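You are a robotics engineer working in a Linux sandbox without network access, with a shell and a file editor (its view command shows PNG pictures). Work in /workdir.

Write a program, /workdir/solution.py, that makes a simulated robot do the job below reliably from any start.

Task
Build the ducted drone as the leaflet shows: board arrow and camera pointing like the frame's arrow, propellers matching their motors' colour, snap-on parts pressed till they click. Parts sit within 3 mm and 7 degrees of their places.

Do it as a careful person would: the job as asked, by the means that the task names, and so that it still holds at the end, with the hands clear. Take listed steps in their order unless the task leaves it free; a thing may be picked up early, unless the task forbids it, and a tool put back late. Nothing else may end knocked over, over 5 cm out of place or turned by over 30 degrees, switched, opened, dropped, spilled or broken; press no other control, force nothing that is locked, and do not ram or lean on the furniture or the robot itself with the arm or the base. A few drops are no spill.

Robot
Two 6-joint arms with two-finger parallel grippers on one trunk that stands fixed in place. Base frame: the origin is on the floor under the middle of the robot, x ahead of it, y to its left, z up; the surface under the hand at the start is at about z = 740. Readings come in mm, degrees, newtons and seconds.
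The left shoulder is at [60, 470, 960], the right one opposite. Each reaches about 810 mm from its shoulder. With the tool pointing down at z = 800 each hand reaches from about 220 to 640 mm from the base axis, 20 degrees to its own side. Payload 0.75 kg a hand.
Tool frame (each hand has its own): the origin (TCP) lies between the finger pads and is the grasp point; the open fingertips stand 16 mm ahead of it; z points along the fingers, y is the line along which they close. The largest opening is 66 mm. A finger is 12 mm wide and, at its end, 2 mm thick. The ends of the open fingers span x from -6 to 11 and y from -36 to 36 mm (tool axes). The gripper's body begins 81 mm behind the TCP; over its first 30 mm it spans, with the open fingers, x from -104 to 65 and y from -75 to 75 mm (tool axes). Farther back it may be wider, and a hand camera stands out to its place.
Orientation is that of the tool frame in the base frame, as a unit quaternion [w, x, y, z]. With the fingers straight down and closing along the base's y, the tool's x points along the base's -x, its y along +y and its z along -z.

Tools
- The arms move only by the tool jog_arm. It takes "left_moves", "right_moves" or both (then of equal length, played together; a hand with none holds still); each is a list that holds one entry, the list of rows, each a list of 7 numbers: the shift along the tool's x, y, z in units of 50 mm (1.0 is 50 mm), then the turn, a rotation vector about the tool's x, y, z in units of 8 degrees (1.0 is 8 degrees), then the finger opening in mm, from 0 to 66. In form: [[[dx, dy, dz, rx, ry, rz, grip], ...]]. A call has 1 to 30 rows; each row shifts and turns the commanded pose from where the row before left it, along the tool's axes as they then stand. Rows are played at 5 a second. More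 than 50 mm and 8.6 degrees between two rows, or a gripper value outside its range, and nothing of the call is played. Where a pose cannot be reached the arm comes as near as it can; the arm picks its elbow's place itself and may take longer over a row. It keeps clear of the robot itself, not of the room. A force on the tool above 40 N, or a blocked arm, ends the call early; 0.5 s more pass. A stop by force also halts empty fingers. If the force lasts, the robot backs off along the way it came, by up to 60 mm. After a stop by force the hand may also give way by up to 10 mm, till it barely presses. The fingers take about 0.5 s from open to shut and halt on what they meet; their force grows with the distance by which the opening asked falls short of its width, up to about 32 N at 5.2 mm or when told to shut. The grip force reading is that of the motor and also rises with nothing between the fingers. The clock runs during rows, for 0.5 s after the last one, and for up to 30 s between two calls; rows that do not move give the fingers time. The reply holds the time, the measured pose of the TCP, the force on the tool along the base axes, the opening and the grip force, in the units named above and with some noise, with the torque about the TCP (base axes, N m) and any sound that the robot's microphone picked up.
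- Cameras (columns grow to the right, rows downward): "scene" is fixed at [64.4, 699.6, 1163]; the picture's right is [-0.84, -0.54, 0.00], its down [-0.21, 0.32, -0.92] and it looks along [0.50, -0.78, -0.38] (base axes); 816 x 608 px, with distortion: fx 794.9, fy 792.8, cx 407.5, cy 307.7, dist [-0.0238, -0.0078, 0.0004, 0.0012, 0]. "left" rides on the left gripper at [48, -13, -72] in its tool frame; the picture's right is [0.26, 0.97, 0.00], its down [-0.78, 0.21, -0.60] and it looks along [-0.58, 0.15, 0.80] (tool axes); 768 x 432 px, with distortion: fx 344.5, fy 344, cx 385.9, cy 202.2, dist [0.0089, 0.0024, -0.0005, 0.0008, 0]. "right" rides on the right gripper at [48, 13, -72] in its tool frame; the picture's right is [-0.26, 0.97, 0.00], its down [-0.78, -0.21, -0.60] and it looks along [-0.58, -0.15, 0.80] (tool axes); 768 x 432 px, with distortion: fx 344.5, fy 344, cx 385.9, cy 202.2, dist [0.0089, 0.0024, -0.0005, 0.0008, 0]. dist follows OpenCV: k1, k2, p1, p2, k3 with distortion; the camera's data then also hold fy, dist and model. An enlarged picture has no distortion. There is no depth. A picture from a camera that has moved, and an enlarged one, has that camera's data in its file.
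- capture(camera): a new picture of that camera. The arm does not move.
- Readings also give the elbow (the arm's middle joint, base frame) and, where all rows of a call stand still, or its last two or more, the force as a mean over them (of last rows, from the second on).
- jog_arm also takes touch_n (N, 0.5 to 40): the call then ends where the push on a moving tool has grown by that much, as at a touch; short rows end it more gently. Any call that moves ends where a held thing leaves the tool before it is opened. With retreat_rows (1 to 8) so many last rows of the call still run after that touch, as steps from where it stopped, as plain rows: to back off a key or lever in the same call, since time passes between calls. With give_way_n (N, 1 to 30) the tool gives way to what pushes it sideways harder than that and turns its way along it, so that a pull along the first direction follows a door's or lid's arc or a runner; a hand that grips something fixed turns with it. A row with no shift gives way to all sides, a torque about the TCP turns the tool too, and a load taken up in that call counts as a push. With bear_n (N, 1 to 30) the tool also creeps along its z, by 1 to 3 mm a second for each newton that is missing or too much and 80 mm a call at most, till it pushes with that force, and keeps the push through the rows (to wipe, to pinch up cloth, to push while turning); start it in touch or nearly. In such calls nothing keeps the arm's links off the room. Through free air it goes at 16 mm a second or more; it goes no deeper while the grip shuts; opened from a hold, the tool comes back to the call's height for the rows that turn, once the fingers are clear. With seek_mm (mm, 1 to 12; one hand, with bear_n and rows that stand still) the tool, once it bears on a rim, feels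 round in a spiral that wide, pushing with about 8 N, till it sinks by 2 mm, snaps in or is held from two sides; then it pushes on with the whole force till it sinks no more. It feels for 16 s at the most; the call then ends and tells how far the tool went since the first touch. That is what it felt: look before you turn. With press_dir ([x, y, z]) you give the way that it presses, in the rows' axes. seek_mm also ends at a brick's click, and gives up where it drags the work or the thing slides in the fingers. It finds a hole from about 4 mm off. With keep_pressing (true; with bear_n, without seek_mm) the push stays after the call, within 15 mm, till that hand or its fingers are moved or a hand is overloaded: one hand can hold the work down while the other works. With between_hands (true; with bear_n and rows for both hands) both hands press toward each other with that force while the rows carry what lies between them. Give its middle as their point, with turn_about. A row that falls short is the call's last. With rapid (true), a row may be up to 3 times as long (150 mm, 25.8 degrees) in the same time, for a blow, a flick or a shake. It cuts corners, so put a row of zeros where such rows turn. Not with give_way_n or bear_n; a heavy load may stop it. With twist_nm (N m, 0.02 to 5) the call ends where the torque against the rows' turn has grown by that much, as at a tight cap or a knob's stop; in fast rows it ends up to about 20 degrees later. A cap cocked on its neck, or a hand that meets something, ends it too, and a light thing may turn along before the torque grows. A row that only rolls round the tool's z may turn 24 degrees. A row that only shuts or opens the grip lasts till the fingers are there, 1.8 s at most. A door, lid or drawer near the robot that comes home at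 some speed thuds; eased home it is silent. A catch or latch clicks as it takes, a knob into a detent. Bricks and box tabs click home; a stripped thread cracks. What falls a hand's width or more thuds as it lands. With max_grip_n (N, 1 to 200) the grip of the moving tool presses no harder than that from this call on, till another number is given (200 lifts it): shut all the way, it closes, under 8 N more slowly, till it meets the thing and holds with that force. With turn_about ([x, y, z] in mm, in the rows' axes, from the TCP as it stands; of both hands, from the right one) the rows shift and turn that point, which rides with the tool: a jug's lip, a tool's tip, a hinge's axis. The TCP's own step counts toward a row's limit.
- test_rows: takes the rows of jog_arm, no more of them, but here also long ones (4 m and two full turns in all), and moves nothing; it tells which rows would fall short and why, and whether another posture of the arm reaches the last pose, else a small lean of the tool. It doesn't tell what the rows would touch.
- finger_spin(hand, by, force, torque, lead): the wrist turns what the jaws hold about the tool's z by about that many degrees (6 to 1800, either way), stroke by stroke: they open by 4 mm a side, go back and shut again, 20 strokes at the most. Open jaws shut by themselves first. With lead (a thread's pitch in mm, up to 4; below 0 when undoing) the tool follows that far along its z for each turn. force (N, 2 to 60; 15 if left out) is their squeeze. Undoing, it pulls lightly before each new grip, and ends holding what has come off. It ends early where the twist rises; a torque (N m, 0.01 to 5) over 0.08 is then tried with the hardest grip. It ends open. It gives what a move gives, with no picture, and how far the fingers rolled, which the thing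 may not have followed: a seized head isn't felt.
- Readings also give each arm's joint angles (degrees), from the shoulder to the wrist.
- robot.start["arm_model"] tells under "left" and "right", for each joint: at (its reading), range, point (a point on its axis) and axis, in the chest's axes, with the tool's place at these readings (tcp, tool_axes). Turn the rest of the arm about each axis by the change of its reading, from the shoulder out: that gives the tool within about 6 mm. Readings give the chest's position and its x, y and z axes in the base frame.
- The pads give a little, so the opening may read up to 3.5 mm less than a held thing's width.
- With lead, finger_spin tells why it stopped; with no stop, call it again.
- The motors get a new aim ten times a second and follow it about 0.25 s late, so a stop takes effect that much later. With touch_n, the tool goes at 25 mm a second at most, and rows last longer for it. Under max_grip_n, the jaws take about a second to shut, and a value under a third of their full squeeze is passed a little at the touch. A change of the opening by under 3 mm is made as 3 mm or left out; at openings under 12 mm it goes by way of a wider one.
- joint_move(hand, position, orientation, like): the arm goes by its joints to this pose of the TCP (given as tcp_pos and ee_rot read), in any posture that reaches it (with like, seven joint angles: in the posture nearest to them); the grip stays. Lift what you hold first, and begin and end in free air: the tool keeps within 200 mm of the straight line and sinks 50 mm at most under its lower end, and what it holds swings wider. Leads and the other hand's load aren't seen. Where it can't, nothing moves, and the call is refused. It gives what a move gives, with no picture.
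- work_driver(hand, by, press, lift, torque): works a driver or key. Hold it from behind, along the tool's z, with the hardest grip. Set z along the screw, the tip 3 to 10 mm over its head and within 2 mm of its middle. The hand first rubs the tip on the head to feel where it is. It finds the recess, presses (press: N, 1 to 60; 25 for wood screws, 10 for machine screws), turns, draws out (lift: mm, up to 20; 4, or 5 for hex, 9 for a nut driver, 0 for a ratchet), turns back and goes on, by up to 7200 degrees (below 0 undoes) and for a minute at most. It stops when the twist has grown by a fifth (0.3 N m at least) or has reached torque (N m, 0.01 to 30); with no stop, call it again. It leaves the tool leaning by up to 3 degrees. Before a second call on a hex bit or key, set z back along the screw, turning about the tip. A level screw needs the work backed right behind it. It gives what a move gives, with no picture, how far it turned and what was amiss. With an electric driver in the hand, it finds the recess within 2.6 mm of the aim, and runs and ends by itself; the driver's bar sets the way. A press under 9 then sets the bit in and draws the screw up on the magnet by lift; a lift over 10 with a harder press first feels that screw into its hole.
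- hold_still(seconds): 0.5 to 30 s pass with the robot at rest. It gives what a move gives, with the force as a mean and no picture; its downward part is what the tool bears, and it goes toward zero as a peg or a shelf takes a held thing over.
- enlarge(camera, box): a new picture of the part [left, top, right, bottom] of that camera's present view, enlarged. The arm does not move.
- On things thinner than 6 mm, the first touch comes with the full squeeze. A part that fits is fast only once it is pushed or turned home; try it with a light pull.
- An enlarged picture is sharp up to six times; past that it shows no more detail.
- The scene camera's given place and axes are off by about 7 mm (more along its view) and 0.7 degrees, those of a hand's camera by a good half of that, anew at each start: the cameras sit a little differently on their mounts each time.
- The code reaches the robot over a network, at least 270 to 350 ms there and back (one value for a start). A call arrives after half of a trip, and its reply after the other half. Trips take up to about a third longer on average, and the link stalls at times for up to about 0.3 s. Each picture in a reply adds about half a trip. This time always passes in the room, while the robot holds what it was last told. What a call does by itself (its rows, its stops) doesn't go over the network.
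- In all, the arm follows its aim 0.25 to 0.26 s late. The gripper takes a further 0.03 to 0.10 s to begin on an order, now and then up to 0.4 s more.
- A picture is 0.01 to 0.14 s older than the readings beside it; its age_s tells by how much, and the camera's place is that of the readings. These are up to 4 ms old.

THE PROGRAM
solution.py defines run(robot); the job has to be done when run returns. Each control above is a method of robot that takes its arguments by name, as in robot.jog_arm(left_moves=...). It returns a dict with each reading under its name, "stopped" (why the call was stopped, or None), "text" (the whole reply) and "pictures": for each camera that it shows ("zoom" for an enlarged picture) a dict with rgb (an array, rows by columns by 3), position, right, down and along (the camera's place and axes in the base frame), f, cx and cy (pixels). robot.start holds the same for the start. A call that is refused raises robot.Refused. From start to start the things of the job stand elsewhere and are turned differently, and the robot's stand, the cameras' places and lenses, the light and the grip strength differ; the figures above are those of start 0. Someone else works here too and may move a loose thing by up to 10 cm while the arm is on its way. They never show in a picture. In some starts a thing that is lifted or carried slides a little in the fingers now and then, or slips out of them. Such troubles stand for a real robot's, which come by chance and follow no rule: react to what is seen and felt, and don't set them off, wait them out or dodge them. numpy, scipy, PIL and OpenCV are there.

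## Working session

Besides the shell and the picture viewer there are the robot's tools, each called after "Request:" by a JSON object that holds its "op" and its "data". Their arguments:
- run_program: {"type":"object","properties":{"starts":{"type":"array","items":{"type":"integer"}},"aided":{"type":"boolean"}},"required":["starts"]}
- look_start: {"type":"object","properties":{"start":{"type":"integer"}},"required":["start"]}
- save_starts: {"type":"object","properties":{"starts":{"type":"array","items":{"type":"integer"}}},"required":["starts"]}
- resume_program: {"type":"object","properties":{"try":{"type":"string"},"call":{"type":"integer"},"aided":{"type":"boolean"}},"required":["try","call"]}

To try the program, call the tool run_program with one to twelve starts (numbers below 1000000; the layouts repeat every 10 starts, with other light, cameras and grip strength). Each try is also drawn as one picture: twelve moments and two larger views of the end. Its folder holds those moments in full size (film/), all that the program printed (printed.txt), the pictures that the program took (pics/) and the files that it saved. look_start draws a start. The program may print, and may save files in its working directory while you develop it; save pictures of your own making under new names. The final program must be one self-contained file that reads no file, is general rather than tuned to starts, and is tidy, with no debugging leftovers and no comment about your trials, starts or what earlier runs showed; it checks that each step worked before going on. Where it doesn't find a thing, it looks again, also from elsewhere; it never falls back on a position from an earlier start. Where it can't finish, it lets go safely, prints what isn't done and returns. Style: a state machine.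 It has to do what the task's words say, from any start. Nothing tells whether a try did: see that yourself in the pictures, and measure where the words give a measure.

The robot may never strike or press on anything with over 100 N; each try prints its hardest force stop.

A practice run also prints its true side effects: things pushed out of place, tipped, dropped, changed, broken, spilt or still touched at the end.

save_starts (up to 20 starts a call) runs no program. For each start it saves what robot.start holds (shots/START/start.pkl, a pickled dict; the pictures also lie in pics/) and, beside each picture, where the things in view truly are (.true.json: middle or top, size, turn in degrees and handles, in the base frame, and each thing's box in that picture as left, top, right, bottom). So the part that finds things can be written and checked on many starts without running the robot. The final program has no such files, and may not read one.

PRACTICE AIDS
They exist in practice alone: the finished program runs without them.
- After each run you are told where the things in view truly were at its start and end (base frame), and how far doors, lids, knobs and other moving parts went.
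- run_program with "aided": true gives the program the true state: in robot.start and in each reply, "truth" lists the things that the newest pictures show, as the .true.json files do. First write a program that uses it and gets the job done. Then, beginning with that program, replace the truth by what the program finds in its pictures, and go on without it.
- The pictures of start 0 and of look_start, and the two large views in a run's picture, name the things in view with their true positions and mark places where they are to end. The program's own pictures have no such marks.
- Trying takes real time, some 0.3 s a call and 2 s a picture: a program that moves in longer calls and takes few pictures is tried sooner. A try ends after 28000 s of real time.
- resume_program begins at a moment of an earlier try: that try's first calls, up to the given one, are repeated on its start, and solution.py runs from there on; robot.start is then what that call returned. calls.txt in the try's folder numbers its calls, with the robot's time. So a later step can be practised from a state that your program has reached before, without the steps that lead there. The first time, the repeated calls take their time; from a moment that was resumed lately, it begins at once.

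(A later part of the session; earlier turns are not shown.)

```bash
cd /workdir && cat src/f_arm.py src/g_parts.py src/h_hand.py
```

```text
# ---------------------------------------------------------------- the arms

DOWN = np.diag([-1.0, 1.0, -1.0])
SIDEWAYS = np.array([0.0, 1.0, 0.0])
OPEN = 66.0
JOINTS = [0, 1, 3, 4, 5, 6]  # the entries of a reading that belong to real joints
COMFORT = np.array([(-100, 100), (-30, 69.5), (22, 150), (-80, 80), (12, 120), (-172, 172)])  # degrees
STIFFNESS = np.array([100, 265, 227, 20, 37, 20]) * 1e3  # N mm per radian


def reported_pose(reply, side):
    w, x, y, z = reply[side + "_ee_rot"]
    return pose(reply[side + "_tcp_pos"], Rotation.from_quat([x, y, z, w]).as_matrix())


class Arm:
    """One arm in terms of its own readings: kinematics, the commanded pose and plain moves."""

    def __init__(self, robot, side):
        self.robot, self.side = robot, side
        start, model = robot.start, robot.start["arm_model"][side]
        chest = pose(start["chest position"], np.transpose(start["chest axes"]))
        self.shoulder, elbow, wrist = carry(chest, np.array(model["point"])[[1, 3, 5]])
        upper = elbow - self.shoulder
        self.upper, self.fore, self.palm = norm(upper), norm(wrist - elbow), norm(carry(chest, model["tcp"]) - wrist)
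        self.crook = np.arctan2(upper[:2] @ unit((wrist - self.shoulder)[:2]), upper[2]) - model["at"][1] * DEG
        self.limits = np.clip(np.array(model["range"])[JOINTS], COMFORT[:, :1], COMFORT[:, 1:]) * DEG
        self.clicks = 0
        self.hear(start)
        self.command, self.opening, self.command_known = self.read, OPEN, False

    def hear(self, reply):
        self.reply, self.width = reply, reply[self.side + "_grip_width"]
        self.clicks += sum("snap" in line or "click" in line
                           for line in reply.get("text", "").splitlines() if line.startswith("heard"))
        self.take_reading(reported_pose(reply, self.side))

    def take_reading(self, T):
        self.read, self.joints = T, self.solve(T)

    def forward(self, q):
        waist = turn(UP * q[0])
        forearm = waist @ turn(SIDEWAYS * (q[1] + q[2]))
        R = forearm @ turn(UP * q[3]) @ turn(SIDEWAYS * q[4]) @ turn(UP * q[5])
        elbow = self.shoulder + self.upper * waist @ turn(SIDEWAYS * (q[1] + self.crook))[:, 2]
        return pose(elbow + self.fore * forearm[:, 2] + self.palm * R[:, 2], R)

    def solve(self, T):
        """The joint angles for a pose, elbow up. Out of reach, the arm is straight."""
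        span = T[:3, 3] - self.palm * T[:3, 2] - self.shoulder
        length = np.clip(norm(span), 50, self.upper + self.fore - 0.1)
        slope = np.arctan2(norm(span[:2]), span[2])
        upper = slope - np.arccos((self.upper ** 2 + length ** 2 - self.fore ** 2) / (2 * self.upper * length))
        fore = slope + np.arccos((self.fore ** 2 + length ** 2 - self.upper ** 2) / (2 * self.fore * length))
        waist = np.arctan2(span[1], span[0])
        R = (turn(UP * waist) @ turn(SIDEWAYS * fore)).T @ T[:3, :3]
        return np.array([waist, upper - self.crook, fore - upper + self.crook,
                         np.arctan2(R[1, 2], R[0, 2]), lean_of(R), np.arctan2(R[2, 1], -R[2, 0])])

    def comfortable(self, q, margin=0.0):
        slack = np.array([3, 2, 6, 5, 3, 6]) * DEG * margin
        return bool((q > self.limits[:, 0] + slack).all() and (q < self.limits[:, 1] - slack).all())

    def bearing(self, point):
        return np.arctan2(point[1] - self.shoulder[1], point[0] - self.shoulder[0])

    def distance(self, point):
        return norm(point[..., :2] - self.shoulder[:2])

    def posed(self, point, roll=0.0, lean=(0, 0, 0)):
        """The tool at a point, pointing down but for a lean. At roll 0 its camera is on the shoulder's side."""
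        return pose(point, turn(lean) @ turn(UP * (self.bearing(point) - roll)) @ DOWN)

    def attitude(self, T):
        """The roll and the lean of a pose."""
        lean = aligning(-UP, T[:3, 2])
        return wrap(self.bearing(T[:3, 3]) - yaw_of(lean.T @ T[:3, :3] @ DOWN)), turn_vector(lean)

    def route(self, start, end, stride):
        """Poses from start to end, rolling the way round that the wrist allows."""
        first, last = (np.hstack([T[:3, 3], *self.attitude(T)]) for T in (start, end))
        change = last - first
        swing = abs(change[3]) + norm(change[4:]) + abs(self.bearing(last) - self.bearing(first))
        count = int(max(norm(change[:3]) / stride, swing / (7.5 * DEG))) + 1
        return [self.posed(s[:3], s[3], s[4:]) for s in first + np.outer(np.arange(1, count + 1) / count, change)]

    @staticmethod
    def leads(q):
        """By how much each joint's command must differ from it before it starts to move back, and on."""
        back = np.array([-0.1, -1.0, -0.55, -0.15, -0.2, -0.15]) * DEG
        on = np.array([0.1, -0.15, -0.3, 0.15, 0.0, 0.15]) * DEG
        back[1], on[1] = back[1] - 0.022 * max(q[1], 0), on[1] - 0.01 * max(q[1], 0)
        return back, on

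    def command_for(self, T, climbing):
        """The command under which the readings come to T, after a climb or a descent."""
        q = self.solve(T)
        back, on = self.leads(q)
        lead = (back + on) / 2
        lead[1] = back[1] if climbing else on[1]
        return self.forward(q + lead)

    def play(self, poses, rest=0, **options):
        """Send the command through these poses. Gives the reason if the call was stopped."""
        path = [self.command]
        for T in poses:
            last, step = path[-1], gap(T, path[-1])
            count = int(max(norm(step[:3]) / 45, norm(step[3:]) / (8 * DEG))) + 1
            path += [nudged(last, step * (k + 1) / count) for k in range(count)]
        path = path[1:] + path[-1:] * rest
        for first in range(0, len(path), 30):
            rows = []
            for T in path[first:first + 30]:
                step = inverse(self.command) @ T
                rows.append(np.r_[step[:3, 3] / 50, turn_vector(step[:3, :3]) / (8 * DEG), self.opening].tolist())
                self.command = T
            self.hear(self.robot.jog_arm(**{self.side + "_moves": [rows]}, **options))
            if self.reply["stopped"] or "out of reach" in self.reply["text"]:
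                self.command, self.command_known = self.read, False
                return self.reply["stopped"] or "out of reach"
        return None

    def slope(self, probe):
        """How a pose that rides on the tool moves with each joint."""
        here = self.forward(self.joints) @ probe
        return np.transpose([gap(self.forward(self.joints + step) @ probe, here) for step in np.eye(6) * 1e-5]) / 1e-5

    def bear(self, force, probe):
        """Push straight down on what the tool rests on with so many newtons more."""
        q = self.solve(self.command) - self.slope(probe)[2] * force / STIFFNESS
        return self.play(self.route(self.command, self.forward(q), 4), rest=2)

    def climb(self, shift, stride=10):
        """Take up the shoulder's slack, then move the tool by a shift."""
        poses = [self.read] + self.route(self.read, shifted(self.read, shift), stride)
        poses = [self.command_for(T, True) for T in poses]
        return self.play(self.route(self.command, poses[0], 20) + poses[1:])

    def anchor(self, T):
        """Go to a pose near by through the joints, after which the command is known again."""
        x, y, z, w = Rotation.from_matrix(T[:3, :3]).as_quat().tolist()
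        self.hear(self.robot.joint_move(hand=self.side, position=T[:3, 3].tolist(), orientation=[w, x, y, z]))
        self.command, self.command_known = T, True

    def grip(self, opening, **options):
        self.opening = float(np.clip(opening, 0, OPEN))
        return self.play([], 4, **options)
# ---------------------------------------------------------------- the parts and how to hold them

FINGERTIPS = np.array([3.65, 0.0, 16.0])  # the middle of the fingers' ends in the tool's axes
TIP_HALF_WIDTH = 5.0
LEANS = (0, 8, 15, 22, 28, 33, 38, 42)  # degrees


class Grip:
    """The tool's pose in a part's axes, and the part's pose in the tool once the fingers have shut."""

    def __init__(self, tool, width, opening, cost, fitting=False, held=None):
        self.tool, self.width, self.opening, self.cost, self.fitting = tool, width, opening, cost, fitting
        self.held = inverse(tool) if held is None else held


def pinches(height, width, yaws, cost=0.0, fitting=False, leans=LEANS, room=12):
    """Grips across a part's middle with the fingers' lowest corner at a height, upright or leaning either way."""
    grips = []
    for yaw in yaws:
        for lean in sorted({sign * lean for lean in leans for sign in (-1, 1)}):
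            side = 1 if lean >= 0 else -1
            corner = FINGERTIPS + (side * TIP_HALF_WIDTH, 0, 0)
            place = pose((-side * TIP_HALF_WIDTH * max(0, 1 - abs(lean) / 35), 0, height),
                         turn(-SIDEWAYS * lean * DEG) @ DOWN)
            grips.append(Grip(level(0, 0, 0, yaw * DEG) @ place @ pose(-corner), width, width + room,
                              cost + (abs(lean) / 15) ** 2, fitting and lean == 0))
    return grips


def wall_grips():
    """Grips of a duct's wall. Leaning fingers tip the duct up about that wall as they shut."""
    grips = []
    for yaw in range(0, 360, 15):
        for side in (-1, 1):
            wall = level(0, 0, 0, yaw * DEG) @ pose((0, -side * 41.8, 19), DOWN)
            behind = pose(6 * UP - FINGERTIPS)
            for lean in LEANS[:6]:
                tool = wall @ pose(rotation=turn((-side * lean * DEG, 0, 0))) @ behind
                grips.append(Grip(tool, 1.6, 20, 2 + (lean / 12) ** 2, held=inverse(wall @ behind)))
    return grips


class Kind:
    """A sort of part. It looks the same every period degrees and shows its paint at about paint_height."""

    def __init__(self, name, shape, count, period, paint, paint_height, grips, feet=0.0, lookalikes=()):
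        self.name, self.shape, self.count, self.period = name, shape, count, period * DEG
        self.paint, self.paint_height, self.grips, self.feet = paint, paint_height, grips, feet
        self.lookalikes, self.cloud = lookalikes, shape.cloud(1.5)
        self.radius, self.top = norm(shape.points[:, :2]).max(), shape.points[:, 2].max()

    def standing(self, x, y, yaw):
        return level(x, y, TABLE + self.feet, yaw)


def propeller_kind(colour):
    over_blades = pinches(6.3, 12.9, range(0, 360, 15), cost=4, leans=LEANS[2:])
    deep = pinches(2.5, 12.9, (90, 270), fitting=True) + pinches(2.5, 12.9, (72, 108, 252, 288), cost=0.7)
    return Kind(colour + " propeller", propeller_shape(colour), 2, 180, colour, 5, deep + over_blades)


FRAME = Kind("frame", frame_shape(), 1, 360, "black", 5,
             pinches(-1.8, 47.5, (0, 180)), feet=3.0, lookalikes=(90, 180, 270))
BOARD = Kind("flight board", board_shape(), 1, 360, "blue", 5, pinches(3.2, 16.2, (0, 180), fitting=True),
             lookalikes=(90, 180, 270))
CANOPY = Kind("canopy", canopy_shape(), 1, 360, "yellow", 18, pinches(11, 43, (0, 180), fitting=True, room=16),
              lookalikes=(180,))
DUCT = Kind("duct", duct_shape(), 4, 90, "white", 24,
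            pinches(1.3, 27.1, (0, 90, 180, 270), fitting=True, leans=(0,), room=10) + wall_grips())
PROPELLERS = {colour: propeller_kind(colour) for colour in ("orange", "green")}
BATTERY = Kind("battery", battery_shape(), 1, 180, "black", 12, pinches(7.5, 17.9, (0, 180), fitting=True))
ANTENNA = Kind("antenna", antenna_shape(), 1, 0, "red", 39, pinches(32.5, 16, range(0, 360, 15), fitting=True))
KINDS = [FRAME, DUCT, BOARD, CANOPY, BATTERY, *PROPELLERS.values(), ANTENNA]


class Seat:
    """A place on the frame. Its part is free above engage mm, and is held with the tool turned by tool_yaw."""

    def __init__(self, kind, x, y, z, engage, tool_yaws=(180,)):
        self.kind, self.place, self.engage, self.tool_yaws = kind, pose((x, y, z)), engage, tool_yaws
        self.part, self.done, self.clicked, self.tries, self.presses = None, False, False, 0, 0

    def miss(self, T):
        """How far a pose on the frame is from this place: sideways and upward in mm, and turned in degrees."""
        swing = yaw_of(T) - wrap(yaw_of(T), self.kind.period) if self.kind.period else yaw_of(T)
        step = gap(T, self.place @ level(0, 0, 0, swing))
        return norm(step[:2]), step[2], norm(step[3:]) / DEG

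    def holds(self, T):
        aside, above, angle = self.miss(T)
        return aside < 2.2 and above < 2.2 and angle < 5


def leaflet():
    """The seats in the order of the leaflet's steps."""
    return [Seat(BOARD, 0, 0, 10, 6.5), Seat(CANOPY, 0, 0, 4, 8),
            *[Seat(DUCT, x, y, 4, 17) for (x, y), _ in MOTORS],
            *[Seat(PROPELLERS[colour], x, y, 21, 8, (90, 270)) for (x, y), colour in MOTORS],
            Seat(BATTERY, 0, 0, 28, 5), Seat(ANTENNA, -49, 0, 4, 9.5)]


class Part:
    """A part whose pose is believed relative to its holder: the table (None), a hand or the frame."""

    def __init__(self, kind, belief):
        self.kind, self.belief, self.holder, self.anchor = kind, belief, None, np.eye(4)
        self.oriented, self.last_place = not kind.lookalikes, None

    def attach(self, holder, anchor, covariance):
        self.holder, self.anchor = holder, anchor
        self.belief.reset(self, covariance)

    def stand(self, T, shift, angle):
        """Put the part upright on the table under a pose, with this much doubt about its place and turn."""
        self.attach(None, self.kind.standing(T[0, 3], T[1, 3], yaw_of(T)),
                    spread((shift, shift, 0.3), (0.15, 0.15, angle)))

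    def local(self):
        return nudged(self.anchor, self.belief[self])

    def pose(self):
        return self.local() if self.holder is None else self.holder.pose() @ self.local()

    def place(self):
        return self.pose()[:3, 3]
# ---------------------------------------------------------------- the hands

FINGERS = {side: finger_shape(side) for side in (-1, 1)}
KNUCKLES = {side: knuckle_shape(side) for side in (-1, 1)}
FINGER_CLOUDS = {side: np.concatenate([FINGERS[side].cloud(3.5), KNUCKLES[side].cloud(9)]) for side in (-1, 1)}
GRIPPER_CLOUD = gripper_shape().cloud(9)
PLAY = spread(0.25, 0.08)  # what the joints' offsets leave unexplained of the tool's pose


def finger_cloud(opening):
    return np.concatenate([FINGER_CLOUDS[side] + side * opening / 2 * SIDEWAYS for side in (-1, 1)])


class Hand(Arm):
    """An arm with its camera. It learns from its pictures where the tool truly is."""

    def __init__(self, robot, side, belief):
        super().__init__(robot, side)
        self.belief, self.gains = belief, np.ones(3)
        self.lens = View(robot.start["pictures"][side])
        self.mount, self.last_seen_from = inverse(self.read) @ self.lens.read, self.read
        belief.reset((self, "joints"), np.diag((np.array([0.8, 0.5, 0.5, 2, 2, 2]) * DEG) ** 2))
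        belief.reset((self, "play"), PLAY)
        belief.reset((self, "mount"), spread(4, 0.4))

    def pose(self):
        return nudged(self.forward(self.joints + self.belief[self, "joints"]), self.belief[self, "play"])

    def camera_in_tool(self):
        return nudged(self.mount, self.belief[self, "mount"])

    def camera(self):
        return self.pose() @ self.camera_in_tool()

    def reading_for(self, T):
        """What the readings say when the tool truly stands at T."""
        return self.forward(self.solve(T) - self.belief[self, "joints"])

    def reaches(self, T, margin=0.0):
        return self.comfortable(self.solve(T) - self.belief[self, "joints"], margin)

    def fingers(self, shapes):
        return [(shapes[side], pose(side * self.width / 2 * SIDEWAYS)) for side in (-1, 1)]

    def fingers_in_view(self):
        tool = inverse(self.camera_in_tool())
        return [(shape, tool @ T) for shape, T in self.fingers(FINGERS) + self.fingers(KNUCKLES)]

    def picture(self, points=None, border=6.0):
        """A picture of everything, or enlarged round some points with a border in mm."""
        size = np.array([self.lens.width, self.lens.height])
        low, high = np.zeros(2), size
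        if points is not None:
            seen = carry(inverse(self.camera()), points)
            pixels = np.clip(self.lens.project(seen), 0, size)
            wanted = np.ptp(pixels, axis=0) + 2 * border * self.lens.f / max(seen[:, 2].mean(), 50)
            half = size / 2 * np.clip((wanted / size).max(), 0.22, 1)
            middle = np.clip((pixels.min(0) + pixels.max(0)) / 2, half, size - half)
            low, high = middle - half, middle + half
        picture = self.robot.enlarge(camera=self.side, box=np.r_[low, high].round().astype(int).tolist())
        view = View(picture["pictures"]["zoom"], self.gains)
        self.take_reading(view.read @ inverse(self.mount))
        moved = gap(self.read, self.last_seen_from)
        keep = np.exp(-norm(moved[:3]) / 120 - norm(moved[3:]) / (45 * DEG) - 0.02)
        self.belief.loosen((self, "play"), PLAY * (1 - keep ** 2), keep)
        self.last_seen_from = self.read
        return view

    def calibrate(self):
        """Find the white balance, and where the camera sits from how it sees the open fingers."""
        view = self.picture()
        gains = balance(view.rgb)
        view.rgb *= np.float32(gains)
        self.gains = self.gains * gains
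        guess, slope, before = self.belief.predict(lambda: inverse(self.camera_in_tool()))
        before = before + spread(0.2, 0.12)
        found = guess
        for reaches in ((40, 24), (16, 8), (4,)):
            knuckles = [(shape, found @ T) for shape, T in self.fingers(KNUCKLES)]
            fit = Fit(view, self.fingers(FINGERS), guess, before, knuckles, view.read[2, :3], reaches, found)
            found = fit.pose
        if fit.quality > 0.6:
            self.belief.absorb(slope, gap(found, guess), before, fit.covariance)
        return fit.quality > 0.6
```

```bash
cd /workdir && cat src/i_bench.py src/j_plan.py
```

```text
# ---------------------------------------------------------------- finding and following the parts

CORNER, EXTENT, CELL = np.array([150.0, -650.0]), (360, 560), 2.0  # the top view of the bench, x by y
SEEN = 0.42  # the least quality of a fit that counts as a sighting


def cell_places(height):
    x, y = np.meshgrid(*(CORNER[k] + CELL * np.arange(EXTENT[k]) for k in (0, 1)), indexing="ij")
    return np.stack([x, y, np.full(EXTENT, TABLE + height)], -1)


def paint_misfits(view, hidden):
    """For each paint and pixel, how unlikely the one is at the other."""
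    colour = tint(view.rgb)
    colour[..., 2] -= np.median(colour[~hidden, 2])
    misfits = []
    for red, blue, red_spread, blue_spread, wall, top in TINTS:
        spreads = np.float32([red_spread + 0.02, blue_spread + 0.02, 0.35])
        misfit = (((colour - np.float32([red, blue, wall + top / 2])) / spreads) ** 2).sum(-1)
        misfits.append(misfit + np.log(spreads.prod()))
    return np.array(misfits)


def ring_response(brightness, clear, radius):
    """How much of a circle round each cell is lined by edges."""
    dx, dy = (cv2.Sobel(brightness, cv2.CV_32F, *order) / 8 * clear for order in ((0, 1), (1, 0)))
    strength = dx ** 2 + dy ** 2 + 0.015 ** 2
    half = int(radius / CELL) + 4
    x, y = np.mgrid[-half:half + 1, -half:half + 1] * CELL
    ring = np.exp(-((np.hypot(x, y) - radius) / 3) ** 2)
    ring, angle = ring / ring.sum(), 2 * np.arctan2(y, x)
    return (cv2.filter2D((dx ** 2 - dy ** 2) / strength, -1, ring * np.cos(angle))
            + cv2.filter2D(2 * dx * dy / strength, -1, ring * np.sin(angle)))


def hints(view, camera, hidden, kinds):
    """Where the picture hints at parts of these kinds: (distance, kind, point in the camera's frame)."""
    paints = np.where(hidden, GROUND, paint_misfits(view, hidden)[:PAINTS.index("gold")].argmin(0))
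    brightness, found = tint(view.rgb)[..., 2], []
    for kind in kinds:
        points = carry(inverse(camera), cell_places(kind.paint_height))
        pixels = view.project(points)
        clear = view.contains(pixels) & (points[..., 2] > 60) & (sample(np.float32(hidden), pixels) == 0)
        if kind is DUCT:
            clear = cv2.erode(np.float32(clear), np.ones((3, 3)))
            response, least = ring_response(sample(brightness, pixels), clear, kind.radius - 1), 0.2
        else:
            painted = sample(np.float32(paints == PAINTS.index(kind.paint)), pixels) * clear
            response, least = cv2.GaussianBlur(painted, (0, 0), kind.radius * 0.42 / CELL), 0.14
        peaks = (response >= cv2.dilate(response, np.ones((13, 13)))) & (response > least)
        peaks &= norm(points) < 520
        strongest = np.argsort(-response[peaks])[:kind.count + 5]
        found += [(norm(point), kind, point) for point in points[peaks][strongest]]
    return sorted(found, key=lambda hint: hint[0])


def picture_noise(view, T, size):
    """What a fitted pose errs by however sharp the fit is, most of all in the distance that its size tells."""
    along = np.r_[T[:3, 3] * (0.003 + 0.6 * T[2, 3] / (view.f * size)), 0, 0, 0]
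    return spread(0.06, 0.15) + np.outer(along, along)


class Bench:
    """The hands, the parts that they have found, and those that they have yet to find."""

    def __init__(self, robot):
        self.belief, self.parts = Belief(), []
        self.lost = [Part(kind, self.belief) for kind in KINDS for _ in range(kind.count)]
        self.left, self.right = (Hand(robot, side, self.belief) for side in ("left", "right"))

    def lose(self, part):
        if part in self.parts:
            part.last_place, part.oriented = part.place(), not part.kind.lookalikes
            part.stand(part.pose(), 0, 0)
            self.parts.remove(part)
            self.lost.append(part)

    def held_by(self, holder):
        return [part for part in self.parts if part.holder is holder]

    def group(self, part, without=None):
        """A part with what it holds, and their shapes in its axes."""
        riders = [other for other in self.held_by(part) if other is not without]
        return [part] + riders, [(part.kind.shape, np.eye(4))] + [(other.kind.shape, other.local()) for other in riders]

    def scenery(self, hand, subjects):
        """All that may hide the subjects from a hand's camera."""
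        world = inverse(hand.camera())
        near = [part for part in self.parts
                if part not in subjects and norm(part.place() - subjects[0].place()) < 200]
        return hand.fingers_in_view() + [(part.kind.shape, world @ part.pose()) for part in near]

    def track(self, hand, view, part, span=0.0, turns=(np.zeros(3),), without=None):
        """Fit a part and what it holds to a picture and learn from that. True if it was seen.

        With a span, it is first looked for that many mm round its place, in these turns about its holder's axes.
        """
        def in_camera():
            return inverse(hand.camera()) @ part.pose()

        group, members = self.group(part, without)
        others, up, anchor = self.scenery(hand, group), hand.camera()[2, :3], part.anchor
        anchors, guesses = [nudged(anchor, np.r_[0, 0, 0, swing]) for swing in turns], []
        for part.anchor in anchors:
            guesses.append(in_camera())
        depth = guesses[0][2, 3]
        starts = [(0, 0, guesses[0])] if not span else scan(view, members, guesses, others, up, span)[:3]
        best, quality = None, SEEN
        for _, number, start in starts if depth > 40 else []:
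            part.anchor = anchors[number]
            guess, slope, before = self.belief.predict(in_camera)
            before = before + picture_noise(view, guess, part.kind.radius)
            fit = Fit(view, members, guess, before, others, up, (int(np.clip(3 * view.f / depth, 8, 24)), 7, 4), start)
            step = gap(fit.pose, guess)
            if fit.quality > quality and fit.count >= 40 and step @ np.linalg.solve(before, step) < 40:
                anchor, quality, best = part.anchor, fit.quality, (slope, step, before, fit.covariance)
        part.anchor = anchor
        if best:
            self.belief.absorb(*best)
        return best is not None

    def observe(self, hand, part, without=None):
        """Take a picture of a part and track it; where that fails, allow for its having been pushed or slid."""
        points = part.kind.shape.points
        view = hand.picture(carry(part.pose(), points))
        if self.track(hand, view, part, without=without):
            return True
        if part.holder is hand:
            doubt, axis, span = spread((4, 0.5, 4), (3, 8, 4)), SIDEWAYS, 8
        else:
            doubt, axis, span = spread((8, 8, 0.3 if part.holder is None else 3), (0.3, 0.3, 8)), UP, 16
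        self.belief.loosen(part, doubt)
        view = hand.picture(carry(part.pose(), points), border=span + 4)
        return self.track(hand, view, part, span, np.outer([0, -10, 10, -20, 20, -30, 30], axis) * DEG, without)

    def orient(self, hand, part):
        """Of the turns in which a part has much the same outline, take the one whose paints are seen, if one is clear."""
        view = hand.picture(carry(part.pose(), part.kind.shape.points))
        pixels = np.mgrid[0:view.width:3, 0:view.height:3].reshape(2, -1).T
        misfits = paint_misfits(view, np.zeros(view.rgb.shape[:2], bool))[:, pixels[:, 1], pixels[:, 0]]
        misfits = np.minimum(misfits - misfits.min(0), 8) / 8
        place, others = inverse(hand.camera()) @ part.pose(), self.scenery(hand, [part])
        turns = [level(0, 0, 0, angle * DEG) for angle in (0, *part.kind.lookalikes)]
        paints = [cast(view, [(part.kind.shape, place @ T)] + others, pixels)[2] for T in turns]
        areas = np.take_along_axis(misfits, np.array(paints), 0).sum(1) * (3 * place[2, 3] / view.f) ** 2
        print("   votes", part.kind.name, areas - areas.min())
        best, second = np.argsort(areas)[:2]
        if best:
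            part.attach(part.holder, part.local() @ turns[best], spread((2, 2, 0.3), (0.2, 0.2, 4)))
        part.oriented = areas[second] - areas[best] > 15

    def discover(self, hand):
        """Look for the missing kinds in a hand's present view."""
        view = hand.picture()
        hidden = np.zeros(view.rgb.shape[:2], np.uint8)
        for shape, T in hand.fingers_in_view():
            hull = cv2.convexHull(np.clip(view.project(carry(T, shape.points)), -3e4, 3e4).astype(np.int32))
            cv2.fillConvexPoly(hidden, hull, 1)
        hidden = cv2.dilate(hidden, np.ones((9, 9))) > 0
        for _, kind, point in hints(view, hand.camera(), hidden, dict.fromkeys(part.kind for part in self.lost)):
            part = next((part for part in self.lost if part.kind is kind), None)
            if part and self.examine(hand, view, part, point):
                self.lost.remove(part)
                self.parts.append(part)

    def examine(self, hand, view, part, point):
        """Try a part where a ray of the picture hints at one. True if a closer look agrees."""
        camera, kind = hand.camera(), part.kind
        place = on_level(camera, point, TABLE + kind.paint_height)
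        if any(norm((other.place() - place)[:2]) < 0.8 * kind.radius + 8 for other in self.parts if other.kind is kind):
            return False
        part.stand(pose(place), 0, 0)
        world, stride = inverse(camera), min(30 * DEG, 9 / kind.radius)
        yaws = np.linspace(0, kind.period, max(1, round(kind.period / stride)), endpoint=False)
        guesses = [world @ kind.standing(*place[:2], yaw) for yaw in yaws]
        group, members = self.group(part)
        results = scan(view, members, guesses, self.scenery(hand, group), world[:3, 2], 6 + 0.3 * kind.radius)
        if not results or results[0][0] < 0.25:
            return False
        part.stand(pose(on_level(camera, results[0][2][:3, 3], TABLE + kind.feet)), 8, stride / DEG)
        close = hand.picture(carry(part.pose(), kind.shape.points), border=14)
        seen = self.track(hand, close, part, 10, yaws[:, None] * UP)
        part.stand(part.pose(), 2, 2)
        return seen


def on_level(camera, point, z):
    """Where a camera's ray through a point of its own frame meets a height."""
    ray = camera[:3, :3] @ point
    return camera[:3, 3] + ray * (z - camera[2, 3]) / min(ray[2], -1e-6)
# ---------------------------------------------------------------- room, grips and places

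ROBOT_FRONT = 205.0  # the robot's own stand ends here
CLUTTER = 22.0  # the gripper's bulk stays this far above the table, whatever may lie there
APPROACH = 42.0  # a grip is looked at, and approached, from this far back along the fingers
DRONE_RADIUS = 125.0


class Trouble(Exception):
    """A step did not go as planned."""


def checked(stop):
    if stop:
        raise Trouble(f"the arm was stopped: {stop}")


class Relief:
    """The heights of some things above the table in top view, widened by a margin."""

    def __init__(self, clouds, margin=4.0):
        self.heights = np.full(EXTENT, -50, np.float32)
        for cloud in clouds:
            np.maximum.at(self.heights, self.cells(cloud), cloud[:, 2] - TABLE)
        width = 2 * round(margin / CELL) + 1
        self.heights = cv2.dilate(self.heights, cv2.getStructuringElement(cv2.MORPH_ELLIPSE, (width, width)))

    @staticmethod
    def cells(points):
        index = np.clip(((points[:, :2] - CORNER) / CELL).round().astype(int), 0, np.array(EXTENT) - 1)
        return index[:, 0], index[:, 1]

    def clearance(self, points, floor=-50.0):
        return float((points[:, 2] - TABLE - np.maximum(self.heights[self.cells(points)], floor)).min())


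def clouds(parts):
    return [carry(part.pose(), part.kind.cloud) for part in parts]


class Way:
    """The way down to a goal for a pose that rides on a tool (the probe).

    A joint that has to turn back first loses several mm to friction. So down to the entry height the way slants,
    which keeps every joint sliding in one direction, and the steering only hurries them or holds them back.
    """

    def __init__(self, hand, goal, probe, up=UP, entry=0.0):
        self.hand, self.goal, self.probe, self.up, self.entry = hand, goal, probe, up, entry
        self.sides = turn(UP * hand.bearing(goal[:3, 3])).T[:2]
        outward = self.sides[0] @ up < -0.07 or hand.distance(goal[:3, 3]) > 560
        self.sides *= np.where([outward, self.sides[1] @ up < 0], -1, 1)[:, None]
        self.slant = np.maximum(np.array([0.25 if outward else 0.2, 0.1]) - self.sides @ up, 0) @ self.sides

    def at(self, far):
        return shifted(self.goal, far * self.up + max(far - self.entry, 0) * self.slant)

    def tool(self, far):
        return self.at(far) @ inverse(self.probe)

    def standing(self):
        """How far up the way the probe is, and the level shift that would put it on the way."""
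        here = (self.hand.pose() @ self.probe)[:3, 3]
        far = (here[2] - self.goal[2, 3]) / self.up[2]
        return far, self.at(far)[:3, 3] - here

    def line_up(self, far):
        """Come afresh, from farther up, to a point of the way."""
        hand = self.hand
        command = nudged(hand.command @ self.probe, gap(self.at(far), hand.pose() @ self.probe)) @ inverse(self.probe)
        behind = shifted(command, 18 * UP + np.array([7, 3.5]) @ self.sides)
        checked(hand.play(hand.route(hand.command, behind, 15) + [behind] + hand.route(behind, command, 5), 2))

    def glide(self, height, guided=-np.inf):
        """Go down in even steps to a height, or until something is met. Below the guided height, the parts steer.

        Gives how far up the way the probe has stayed, and how far beside it.
        """
        trail = []
        while True:
            far, aside = self.standing()
            trail.append(far)
            if far < height + 1 or len(trail) > 50 or (len(trail) > 4 and trail[-4] - far < 1):
                return far, norm(aside)
            step = (self.at(far - 2) - self.at(far))[:3, 3] + 0.5 * aside * (far > guided)
            step -= np.maximum(self.sides @ step - 0.08, 0) @ self.sides
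            checked(self.hand.play([shifted(self.hand.command, step)], 1))


def grasping(hand, place, grip):
    """The way of the fingers to a grip of a part that lies at a place."""
    return Way(hand, place, inverse(grip.tool), -(place @ grip.tool)[:3, 2])


class Room:
    """Answers whether a hand can work on one part among the others."""

    def __init__(self, bench, part):
        self.part = part
        near = (part, part.holder or part)
        self.others = Relief(clouds(other for other in bench.parts if other not in near and other.holder not in near))

    def allows(self, hand, tool, grip, margin=1.0):
        """Whether the hand can come to this pose along its fingers, and lift from it."""
        way = Way(hand, tool, np.eye(4), -tool[:3, 2])
        if not all(hand.reaches(T, margin) for T in (tool, way.at(APPROACH), shifted(tool, 60 * UP))):
            return False
        fingers = finger_cloud(grip.opening)
        bulk = np.concatenate([carry(way.at(far), GRIPPER_CLOUD) for far in (0, APPROACH)])
        return (bulk[:, 0].min() > ROBOT_FRONT + 5 * margin and self.others.clearance(bulk, CLUTTER) > 3 + 3 * margin
                and all(self.others.clearance(carry(way.at(far), fingers)) > 2 + 2 * margin for far in (0, 20, 40)))

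    def grips(self, hand, fitting=False):
        """The grips that are open to a hand where the part lies, the best first."""
        place, ranked = self.part.pose(), []
        for grip in self.part.kind.grips:
            tool = place @ grip.tool
            if (grip.fitting or not fitting) and hand.reaches(tool, 1):
                ranked.append((grip.cost + (hand.attitude(tool)[0] / (100 * DEG)) ** 2, grip))
        for _, grip in sorted(ranked, key=lambda entry: entry[0]):
            if self.allows(hand, place @ grip.tool, grip):
                yield grip


def free_spots(parts, radius, keep_out=()):
    """Points of the table in front of the robot where a disc touches none of the parts and no (middle, radius)."""
    x, y = np.mgrid[290:561:10, -520:101:10].reshape(2, -1)
    spots = np.c_[x, y].astype(float)
    for middle, size in [(part.place(), part.kind.radius) for part in parts] + list(keep_out):
        spots = spots[norm(spots - middle[:2]) > size + radius]
    return spots
```

```bash
cd /workdir && cat src/k_job.py dev/x_log.py dev/build.py
```

```text
# ---------------------------------------------------------------- moving with care

def travel(bench, hand, goal, clearance=10.0, rest=3):
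    """Go up, over everything that lies in between and down to a pose."""
    load = [part for part in bench.parts if part.holder is hand]
    relief = Relief(clouds(part for part in bench.parts if part not in load and part.holder not in load), 12)
    body = np.concatenate([GRIPPER_CLOUD, finger_cloud(hand.opening),
                           *(carry(part.local(), part.kind.cloud[::4]) for part in load)])
    start, end = hand.pose(), goal
    route = [start] + hand.route(start, end, 15)
    needed = np.array([T[2, 3] + clearance - relief.clearance(carry(T, body), 0) for T in route])
    height = max(needed.max(), min(start[2, 3], end[2, 3]))
    corners = [shifted(T, UP * max(0, height - T[2, 3])) for T in (start, end)]
    commands = [hand.command_for(hand.reading_for(T), True) for T in corners]
    if corners[0][2, 3] > start[2, 3] + 2:
        checked(hand.climb(UP * (corners[0][2, 3] - start[2, 3]), 10 if load else 20))
    if not hand.command_known:
        hand.anchor(commands[0])
    poses = hand.route(hand.command, commands[1], 22 if load else 35)
    poses += poses[-1:] + hand.route(commands[1], hand.command_for(hand.reading_for(end), False), 15)
    checked(hand.play(poses, rest))


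def viewpoint(hand, point, distance, roll=0.0):
    """A pose from which a hand sees a point between its fingertips, or None."""
    eye = hand.mount[:3, 3]
    sight = eye + distance * unit(FINGERTIPS - eye)
    for lean in (0, 12, 24, 36):
        T = hand.posed(point, roll, turn(UP * hand.bearing(point)) @ SIDEWAYS * -lean * DEG) @ pose(-sight)
        if hand.reaches(T, 2) and carry(T, GRIPPER_CLOUD)[:, 0].min() > ROBOT_FRONT + 10:
            return T
    return None


# ---------------------------------------------------------------- the job

HANDOVER = np.array([320.0, 0.0])  # both hands reach this point with upright fingers
SITE = np.array([410.0, -175.0])  # the right hand reaches all of a drone that stands about here


class Errand:
    """One part to be taken by a hand and put on a seat, or on the table at a pose."""

    def __init__(self, hand, part, grip, seat=None, spot=None):
        self.hand, self.part, self.grip, self.seat, self.spot = hand, part, grip, seat, spot


class Job:
    """The state machine. Each state is a method that does one thing, checks it and returns the next state."""

    def __init__(self, robot):
        self.bench, self.refused = Bench(robot), robot.Refused
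        self.left, self.right = self.bench.left, self.bench.right
        self.frame = next(part for part in self.bench.lost if part.kind is FRAME)
        self.seats, self.site, self.errand, self.active = leaflet(), None, None, None
        self.troubles = 0

    def run(self, state=None):
        state = state or self.calibrate
        while state:
            try:
                state = state()
            except (Trouble, self.refused) as trouble:
                print("Trouble:", trouble)
                self.troubles += 1
                state = self.recover if self.troubles < 3 else None

    def park(self, hand):
        travel(self.bench, hand, hand.posed(np.array([330, hand.shoulder[1] * 0.85, TABLE + 170])), rest=0)

    def use(self, hand):
        """Only one hand at a time is over the work."""
        if self.active not in (None, hand):
            self.park(self.active)
        self.active = hand
        return hand

    # -- finding the parts

    def calibrate(self):
        for hand in (self.left, self.right):
            hand.anchor(hand.posed(np.array([330, hand.shoulder[1] * 0.85, TABLE + 200])))
            hand.grip(OPEN)
            if not hand.calibrate():
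                raise Trouble("the fingers were not recognised")
        return self.survey

    def survey(self):
        targets = [(*part.last_place[:2], 0) for part in self.bench.lost if part.last_place is not None]
        targets += [(470, y, 0) for y in (-400, -260, -120, 60, 200)] + [(630, y, 0) for y in (200, 60, -260, -400)]
        targets += [(350, y, 0) for y in (-400, -260, -120, 60, 200)]
        for x, y, roll in targets:
            if not self.bench.lost:
                break
            hand = self.left if y > 10 else self.right
            T = viewpoint(hand, np.array([x, y, TABLE]), 270, roll * DEG)
            if T is not None:
                self.use(hand).opening = OPEN
                travel(self.bench, hand, T)
                self.bench.discover(hand)
        if self.bench.lost:
            raise Trouble("not found: " + ", ".join(part.kind.name for part in self.bench.lost))
        return self.choose

    def orient(self):
        """Look along a part to tell its front from its back."""
        hand, part = self.use(self.errand.hand), self.errand.part
        hand.opening = OPEN
        for swing in (0, 25, -25):
            roll = wrap(hand.bearing(part.place()) - yaw_of(part.pose()) + swing * DEG, np.pi)
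            T = viewpoint(hand, part.place() + 10 * UP, 160 + 0.5 * part.kind.radius, roll)
            if T is None:
                continue
            travel(self.bench, hand, T)
            if not self.bench.observe(hand, part):
                self.bench.lose(part)
                return self.survey
            self.bench.orient(hand, part)
            if part.oriented:
                return self.choose
        raise Trouble(f"the front of the {part.kind.name} was not recognised")

    # -- choosing the next errand

    def loose(self):
        fitted = [seat.part for seat in self.seats if seat.done]
        return [part for part in self.bench.parts if part not in fitted and part is not self.frame]

    def in_the_way(self, site):
        """The loose parts that lie on the ground of the finished drone."""
        discs = carry(site, [(0, 0, 0)] + [(x, y, 0) for (x, y), _ in MOTORS])
        return [part for part in self.loose()
                if part.holder is None and norm((discs - part.place())[:, :2]).min() < DUCT.radius + part.kind.radius + 12]

    def choose_site(self):
        def cost(site):
            return 60 * len(self.in_the_way(site)) + norm(site[:2, 3] - SITE)

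        spots = SITE + np.mgrid[-40:81:10, -80:41:10].reshape(2, -1).T
        spots = spots[(self.right.distance(spots) < 478) & (norm(spots - HANDOVER) > 190)]
        return min((FRAME.standing(*spot, self.right.bearing(spot) + np.pi) for spot in spots), key=cost)

    def choose(self):
        if self.site is None:
            self.site = self.choose_site()
        frame = self.frame
        miss = gap(self.site, frame.pose())
        placed = bool(self.bench.held_by(frame)) or (norm(miss[:2]) < 20 and abs(miss[5]) < 20 * DEG)
        if placed:
            self.site = frame.pose()
        blocking = self.in_the_way(self.site)
        seat = next((seat for seat in self.seats if not seat.done), None)
        if blocking:
            self.errand = self.relay(blocking)
        elif not placed:
            self.errand = self.moving_frame()
        elif seat:
            parts = [part for part in self.loose() if part.kind is seat.kind]
            self.errand = self.fitting(parts, seat) or self.relay(parts)
        else:
            return self.finish
        if self.errand is None:
            raise Trouble("no grip was found")
        return self.approach if self.errand.part.oriented else self.orient

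    def fitting_grip(self, room, place, seat=None):
        """A grip with which the right hand can take a part from a place and put it on a seat."""
        ranked = []
        for grip in room.part.kind.grips:
            yaw = yaw_of(grip.tool @ pose(rotation=DOWN))
            suits = seat is None or any(abs(wrap(yaw - wanted * DEG, room.part.kind.period or 1e-6)) < 0.01
                                        for wanted in seat.tool_yaws)
            if grip.fitting and suits and room.allows(self.right, place @ grip.tool, grip):
                ranked.append((abs(self.right.attitude(place @ grip.tool)[0]), grip))
        return min(ranked, key=lambda entry: entry[0])[1] if ranked else None

    def fitting(self, parts, seat):
        for part in sorted(parts, key=lambda part: (part.holder is None, norm(part.place()[:2] - HANDOVER))):
            grip = self.fitting_grip(Room(self.bench, part), part.pose(), seat)
            if grip:
                return Errand(self.right, part, grip, seat=seat)
        return None

    def relay(self, parts):
        """An errand that brings one of these parts to a free spot from which it can be fitted."""
        options = [(hand, part) for part in parts for hand in (self.left, self.right)]
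        for hand, part in sorted(options, key=lambda option: option[0].distance(option[1].place())):
            kind, room = part.kind, Room(self.bench, part)
            keep_out = [(self.site[:3, 3], DRONE_RADIUS - 10)] + ([(HANDOVER, 45)] if hand is self.right else [])
            spots = free_spots([other for other in self.bench.parts if other is not part], kind.radius + 18, keep_out)
            spots = spots[(self.right.distance(spots) < 555) & (self.right.distance(spots) > 300)]
            aim = HANDOVER if hand is self.left else part.place()[:2]
            spots = spots[np.argsort(norm(spots - aim))][:40]
            seat = next(seat for seat in self.seats if seat.kind is kind)
            for grip in itertools.islice(room.grips(hand), 4):
                for spot in spots:
                    for swing in (0, 30, -30, 60, -60, 90, -90):
                        yaw = yaw_of(part.pose()) + hand.bearing(spot) - hand.bearing(part.place()) + swing * DEG
                        place = kind.standing(*spot, yaw)
                        if room.allows(hand, place @ inverse(grip.held), grip, 1.5) and self.fitting_grip(room, place, seat):
                            return Errand(hand, part, grip, spot=place)
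        return None

    def moving_frame(self):
        room = Room(self.bench, self.frame)
        for grip in room.grips(self.right):
            if room.allows(self.right, self.site @ grip.tool, grip):
                return Errand(self.right, self.frame, grip, spot=self.site)
        return None

    # -- taking a part

    def way_to_grip(self):
        return grasping(self.errand.hand, self.errand.part.pose(), self.errand.grip)

    def approach(self):
        hand, part, grip = self.use(self.errand.hand), self.errand.part, self.errand.grip
        hand.opening = OPEN
        travel(self.bench, hand, self.way_to_grip().tool(APPROACH))
        self.way_to_grip().line_up(APPROACH)
        self.bench.belief.loosen(part, spread((2, 2, 0), (0, 0, 2)))
        if not self.bench.observe(hand, part):
            self.bench.lose(part)
            return self.survey
        return self.grasp if Room(self.bench, part).allows(hand, part.pose() @ grip.tool, grip, 0) else self.choose

    def grasp(self):
        hand, part, grip, seat = self.errand.hand, self.errand.part, self.errand.grip, self.errand.seat
        hand.opening = grip.opening
        self.way_to_grip().line_up(34)
        self.way_to_grip().glide(26)
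        if not self.bench.observe(hand, part):
            return self.approach
        for _ in range(3):
            if self.way_to_grip().glide(12)[1] < 2.5:
                break
            self.way_to_grip().line_up(28)
        far, aside = self.way_to_grip().glide(0)
        if far > 2.5 or aside > 2.5:
            raise Trouble(f"the fingers did not get down round the {part.kind.name}")
        checked(hand.grip(0))
        if not grip.width - 4.5 < hand.width < grip.width + 2:
            raise Trouble(f"the {part.kind.name} was missed")
        seated = seat and part.holder is self.frame and seat.holds(part.local())
        part.attach(hand, grip.held, spread((1.2, 0.3, 1.2), (2, 3, 3)))
        hand.clicks = 0
        return self.press if seated else self.carry

    # -- carrying it

    def look_at_load(self):
        hand, part = self.errand.hand, self.errand.part
        self.bench.belief.loosen(part, spread((0.4, 0.05, 0.4), (0.3, 1, 0.3)))
        if not self.bench.observe(hand, part):
            raise Trouble(f"the {part.kind.name} is not in the hand")

    def look_at_frame(self, doubt=0.3, without=None):
        self.bench.belief.loosen(self.frame, spread((doubt, doubt, 0), (0, 0, 0.7 * doubt)))
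        if not self.bench.observe(self.right, self.frame, without):
            raise Trouble("the frame is not where it was")

    def way_down(self):
        """The way of the part in the hand to its seat or its spot."""
        hand, part, seat = self.errand.hand, self.errand.part, self.errand.seat
        if not seat:
            return Way(hand, self.errand.spot, part.local(), entry=1)
        swing = wrap(seat.tool_yaws[0] * DEG - yaw_of(inverse(part.local()) @ pose(rotation=DOWN)))
        swing -= wrap(swing, part.kind.period) if part.kind.period else 0
        return Way(hand, self.frame.pose() @ seat.place @ level(0, 0, 0, swing), part.local(), entry=seat.engage)

    def carry(self):
        way = self.way_down()
        travel(self.bench, way.hand, way.tool(way.entry + 30))
        way.line_up(way.entry + 30)
        self.look_at_load()
        return self.align if self.errand.seat else self.set_down

    # -- putting it down

    def let_go(self, holder):
        hand, part = self.errand.hand, self.errand.part
        place = part.pose()
        hand.grip(self.errand.grip.opening)
        if holder is None:
            part.stand(place, 1.5, 3)
        else:
            part.attach(holder, inverse(holder.pose()) @ place, spread(1.5, 2))
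        checked(hand.climb(-APPROACH * hand.pose()[:3, 2]))
        hand.grip(OPEN)

    def set_down(self):
        hand, part = self.errand.hand, self.errand.part
        self.way_down().line_up(14)
        self.way_down().glide(-1)
        self.let_go(None)
        if not self.bench.observe(hand, part):
            self.bench.lose(part)
        return self.survey

    def align(self):
        seat = self.errand.seat
        seat.tries += 1
        if seat.tries > 12:
            raise Trouble(f"the {seat.kind.name} does not go on")
        self.look_at_frame()
        self.way_down().line_up(seat.engage + 24)
        self.way_down().glide(seat.engage + 13)
        self.look_at_load()
        self.look_at_frame()
        if self.way_down().glide(seat.engage + 2)[1] > 0.9 + 0.05 * seat.tries:
            return self.carry
        self.right.clicks = 0
        far, _ = self.way_down().glide(-3, guided=seat.engage - 2)
        return self.press if far < seat.engage - 2 or self.right.clicks else self.carry

    def press(self):
        hand, seat, part = self.right, self.errand.seat, self.errand.part
        for _ in range(0 if seat.kind is BOARD else 7):
            if hand.clicks or hand.bear(4, part.local()):
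                break
        seat.clicked, seat.presses = seat.clicked or hand.clicks > 0, seat.presses + 1
        hand.play(hand.route(hand.command, hand.command_for(hand.read, False), 8), 2)
        if not seat.clicked:
            self.look_at_load()
            if self.way_down().standing()[0] > 2.5:
                return self.carry
        self.let_go(self.frame)
        return self.check

    def check(self):
        seat, part = self.errand.seat, self.errand.part
        self.look_at_frame(1.5, without=part)
        if not self.bench.observe(self.right, part):
            self.bench.lose(part)
            return self.survey
        print("   seated", part.kind.name, seat.clicked, gap(part.local(), seat.place) / [1, 1, 1, DEG, DEG, DEG])
        seat.part, seat.done = part, seat.holds(part.local()) and (seat.clicked or seat.kind is BOARD or seat.presses > 2)
        if seat.done:
            part.attach(self.frame, seat.place @ level(0, 0, 0, yaw_of(part.local())), spread(0.1, 0.3))
        else:
            part.oriented = not part.kind.lookalikes
        return self.choose

    # -- setbacks and the end

    def recover(self):
        hand = self.active
        for part in self.bench.held_by(hand):
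            if hand.width > self.errand.grip.width - 4.5 and self.bench.observe(hand, part):
                return self.carry
            self.bench.lose(part)
        hand.grip(max(hand.opening, hand.width + 10))
        checked(hand.climb(-APPROACH * hand.pose()[:3, 2]))
        return self.survey

    def finish(self):
        self.park(self.right)
        return None


def run(robot):
    Job(robot).run()
# ---- development logging (not part of the final program)
import pickle, time, traceback, sys, os
np.set_printoptions(precision=2, suppress=True, linewidth=200)
_U=np.array([1,1,1,DEG,DEG,DEG]); _LOG=dict(n=0,calls=0,items=[],truth={},fits=[],moves=[])
_Fit=Fit
class Fit(_Fit):
    def __init__(s,view,members,guess,covariance,others,up,*a,**k):
        _Fit.__init__(s,view,members,guess,covariance,others,up,*a,**k);s.guess=guess;s.args=(members,covariance,others,up);_LOG['fits'].append(s)
def _draw(view,fit,label):
    im=np.clip(view.rgb,0,255).astype(np.uint8)[...,::-1].copy()
    if fit is not None and hasattr(fit,'outline'):
        for p,h in zip(fit.outline.pixels,fit.hits): cv2.circle(im,(int(p[0]*8),int(p[1]*8)),6,(0,255,0) if h>.35 else (255,0,255),-1,cv2.LINE_AA,3)
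    cv2.putText(im,label,(4,18),0,.6,(0,255,255),2,cv2.LINE_AA);return im
_NAMES={id(k.shape):k.name for k in KINDS}
for _s in (-1,1): _NAMES[id(FINGERS[_s])]=('finger',_s);_NAMES[id(KNUCKLES[_s])]=('knuckle',_s)
_track=Bench.track
def _t(s,hand,view,part,span=0.0,*a,**k):
    _LOG['fits']=[];ok=_track(s,hand,view,part,span,*a,**k);fs=_LOG['fits'];_LOG['n']+=1;n=_LOG['n']
    f=max(fs,key=lambda f:f.quality,default=None);where='hand' if part.holder is hand else 'table' if part.holder is None else 'on'
    lab=f"{n} c{_LOG['calls']} {hand.side[0]} {part.kind.name} {where} {'ok' if ok else 'FAIL'} "+'/'.join(f'{g.quality:.2f}' for g in fs)
    if f is not None:
        st=gap(f.pose,f.guess);R=hand.camera()[:3,:3];C=R@f.covariance[:3,:3]@R.T
        print(f"  [{lab}] n={f.count} span={span} step",R@st[:3],R@st[3:]/DEG,'sd',np.sqrt(np.diag(C)),f"m={st@np.linalg.solve(f.args[1],st):.0f}",*(('held',gap(part.local(),_JOB.errand.grip.held)/_U) if where=='hand' else ()))
        _LOG['items'].append(dict(n=n,call=view.call,gains=hand.gains,kind=part.kind.name,where=where,ok=ok,pose=f.pose,guess=f.guess,cov=f.args[1],up=f.args[3],q=f.quality,count=f.count,side=hand.side,
            members=[(_NAMES.get(id(a)),T) for a,T in f.args[0]],others=[(_NAMES.get(id(a)),T) for a,T in f.args[2]]))
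    else: print(f"  [{lab}]")
    cv2.imwrite(f'v{n:03d}.jpg',_draw(view,f,lab),[cv2.IMWRITE_JPEG_QUALITY,88]);return ok
Bench.track=_t
_pic=Hand.picture
def _p(s,*a,**k):
    v=_pic(s,*a,**k);v.call=_LOG['calls'];return v
Hand.picture=_p
_scan=scan
def scan(view,members,guesses,others,up,span):
    r=_scan(view,members,guesses,others,up,span)
    if 0 and _LOG.get('ex'): print('   scan',_NAMES.get(id(members[0][0])),view.project(guesses[0][:3,3]).round(),[round(float(x[0]),2) for x in r[:2]]);_LOG['ex']=False
    return r
_ex=Bench.examine
def _e(s,*a):
    _LOG['ex']=True;r=_ex(s,*a);_LOG['ex']=False;return r
Bench.examine=_e
_glide=Way.glide
def _g(w,height,**k):
    c=_LOG['calls'];tr=[];st=w.standing
    def s2():
        far,a=st();b=turn(-w.hand.bearing(w.goal[:3,3])*UP)@a;tr.append(f"{far:.1f}({b[0]:.1f},{b[1]:.1f})");return far,a
    w.standing=s2;r=_glide(w,height,**k)
    print(f"   glide to {height:.1f} c{c}:",' '.join(tr),'ang',gap(w.goal,w.hand.pose()@w.probe)[3:]/DEG);return r
Way.glide=_g
_bear=Arm.bear
def _b(s,force,probe):
    a=s.read;r=_bear(s,force,probe);Rm=turn(-UP*s.bearing(a[:3,3]))
    print(f"   bear c{_LOG['calls']} moved",Rm@gap(s.read,a)[:3],'F',Rm@np.array(s.reply.get(s.side+'_mean force') or s.reply[s.side+'_force']),s.width,'clicks',s.clicks);return r
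Arm.bear=_b
def _reg():
    R={k:v for k,v in globals().items() if isinstance(v,type) and v.__module__==Job.__module__}
    for k in KINDS:
        R[k.name]=k
        for i,g in enumerate(k.grips): R[f'{k.name}/{i}']=g
    return R
def _save(job,path):
    ids={id(v):k for k,v in _reg().items()}
    class P(pickle.Pickler):
        def persistent_id(s,o): return 'robot' if isinstance(o,_R) else 'array' if isinstance(o,np.ndarray) and o.size>200000 else ids.get(id(o))
    P(open(path,'wb')).dump(job)
def _load(path,robot):
    R=dict(_reg(),robot=robot,array=None)
    class U(pickle.Unpickler):
        def persistent_load(s,k): return R[k]
    return U(open(path,'rb')).load()
class _R:
    def __init__(s,r): s.r=r;s.start=r.start;s.Refused=r.Refused
    def __getattr__(s,n):
        def f(**k):
            o=getattr(s.r,n)(**k);_LOG['calls']+=1
            for t in o.get('truth',[]) or []: _LOG['truth'][t['name'],tuple(t['centre'])]=t
            if n!='enlarge':
                ex=[l for l in o['text'].split('\n') if l.strip() and not l.strip().startswith(('t:','left_','right_','chest','stops so far','right joints','left joints'))]
                if ex or o['stopped']: print(f"  !c{_LOG['calls']}",o['stopped'],ex)
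                _LOG['moves'].append((_LOG['calls'],n,k,{a:b for a,b in o.items() if a not in('pictures','truth','text')}))
            return o
        return f
def _wrap(name):
    g=getattr(Job,name)
    def f(s):
        e=s.errand;x=''
        if name=='approach':
            t=e.part.pose()@e.grip.tool;r,l=e.hand.attitude(t)
            x=f"{e.hand.side} {e.part.kind.name} at {e.part.place()[:2]} roll {r/DEG:.0f} lean {norm(l)/DEG:.0f} cost {e.grip.cost:.1f} q {(e.hand.solve(t)/DEG).round()} -> {'seat' if e.seat else e.spot[:2,3]}"
        if name=='choose' and not _LOG.get('shown'):
            _LOG['shown']=1;print([(p.kind.name[:6],*p.place()[:2].round().tolist(),round(yaw_of(p.pose())/DEG+90)) for p in s.bench.parts])
        if name in('choose','align','press','check','inspect','recover'): _save(s,f"state_{_LOG['calls']}.pkl")
        print(f"{name.upper()} c{_LOG['calls']} t={s.right.reply['t']} cpu={time.process_time():.0f} {x}");return g(s)
    f.__name__=name;setattr(Job,name,f)
for _n in 'calibrate survey choose approach grasp carry set_down align press check finish recover inspect hunt orient'.split():
    if hasattr(Job,_n): _wrap(_n)
def run(robot):
    global _JOB
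    so=sys.stdout;sys.stdout=open('log.txt','w',buffering=1)
    try:
        if 'RESUME' in globals():
            _JOB=_load(RESUME[0],_R(robot));_LOG['calls']=int(RESUME[0].split('_')[-1][:-4]);_JOB.run(getattr(_JOB,RESUME[1]))
        else: _JOB=Job(_R(robot));_JOB.run()
    except Exception: traceback.print_exc(file=sys.stdout)
    for h in (_JOB.left,_JOB.right): print(h.side,_JOB.bench.belief[h,'joints']/DEG)
    sys.stdout.close();sys.stdout=so
    pickle.dump(dict(items=_LOG['items'],moves=_LOG['moves']),open('log.pkl','wb'))
    L=open('log.txt').read().split('\n');print('\n'.join(l[:160] for l in L if 'rouble' in l or 'Error' in l or 'Refused' in l or 'ot done' in l))
# build.py [dev-script ...]: writes solution.py from src (and appends dev scripts)
import sys,glob,os
up=os.environ.get('UPTO','z')
s='\n\n'.join(open(f).read().strip('\n')+'\n' for f in sorted(glob.glob('/workdir/src/*.py')) if os.path.basename(f)[0]<=up)
for f in sys.argv[1:]: s+='\n\n'+open(f).read()
compile(s,'solution.py','exec')
open('/workdir/solution.py','w').write(s);print(len(s.splitlines()),'lines')
```

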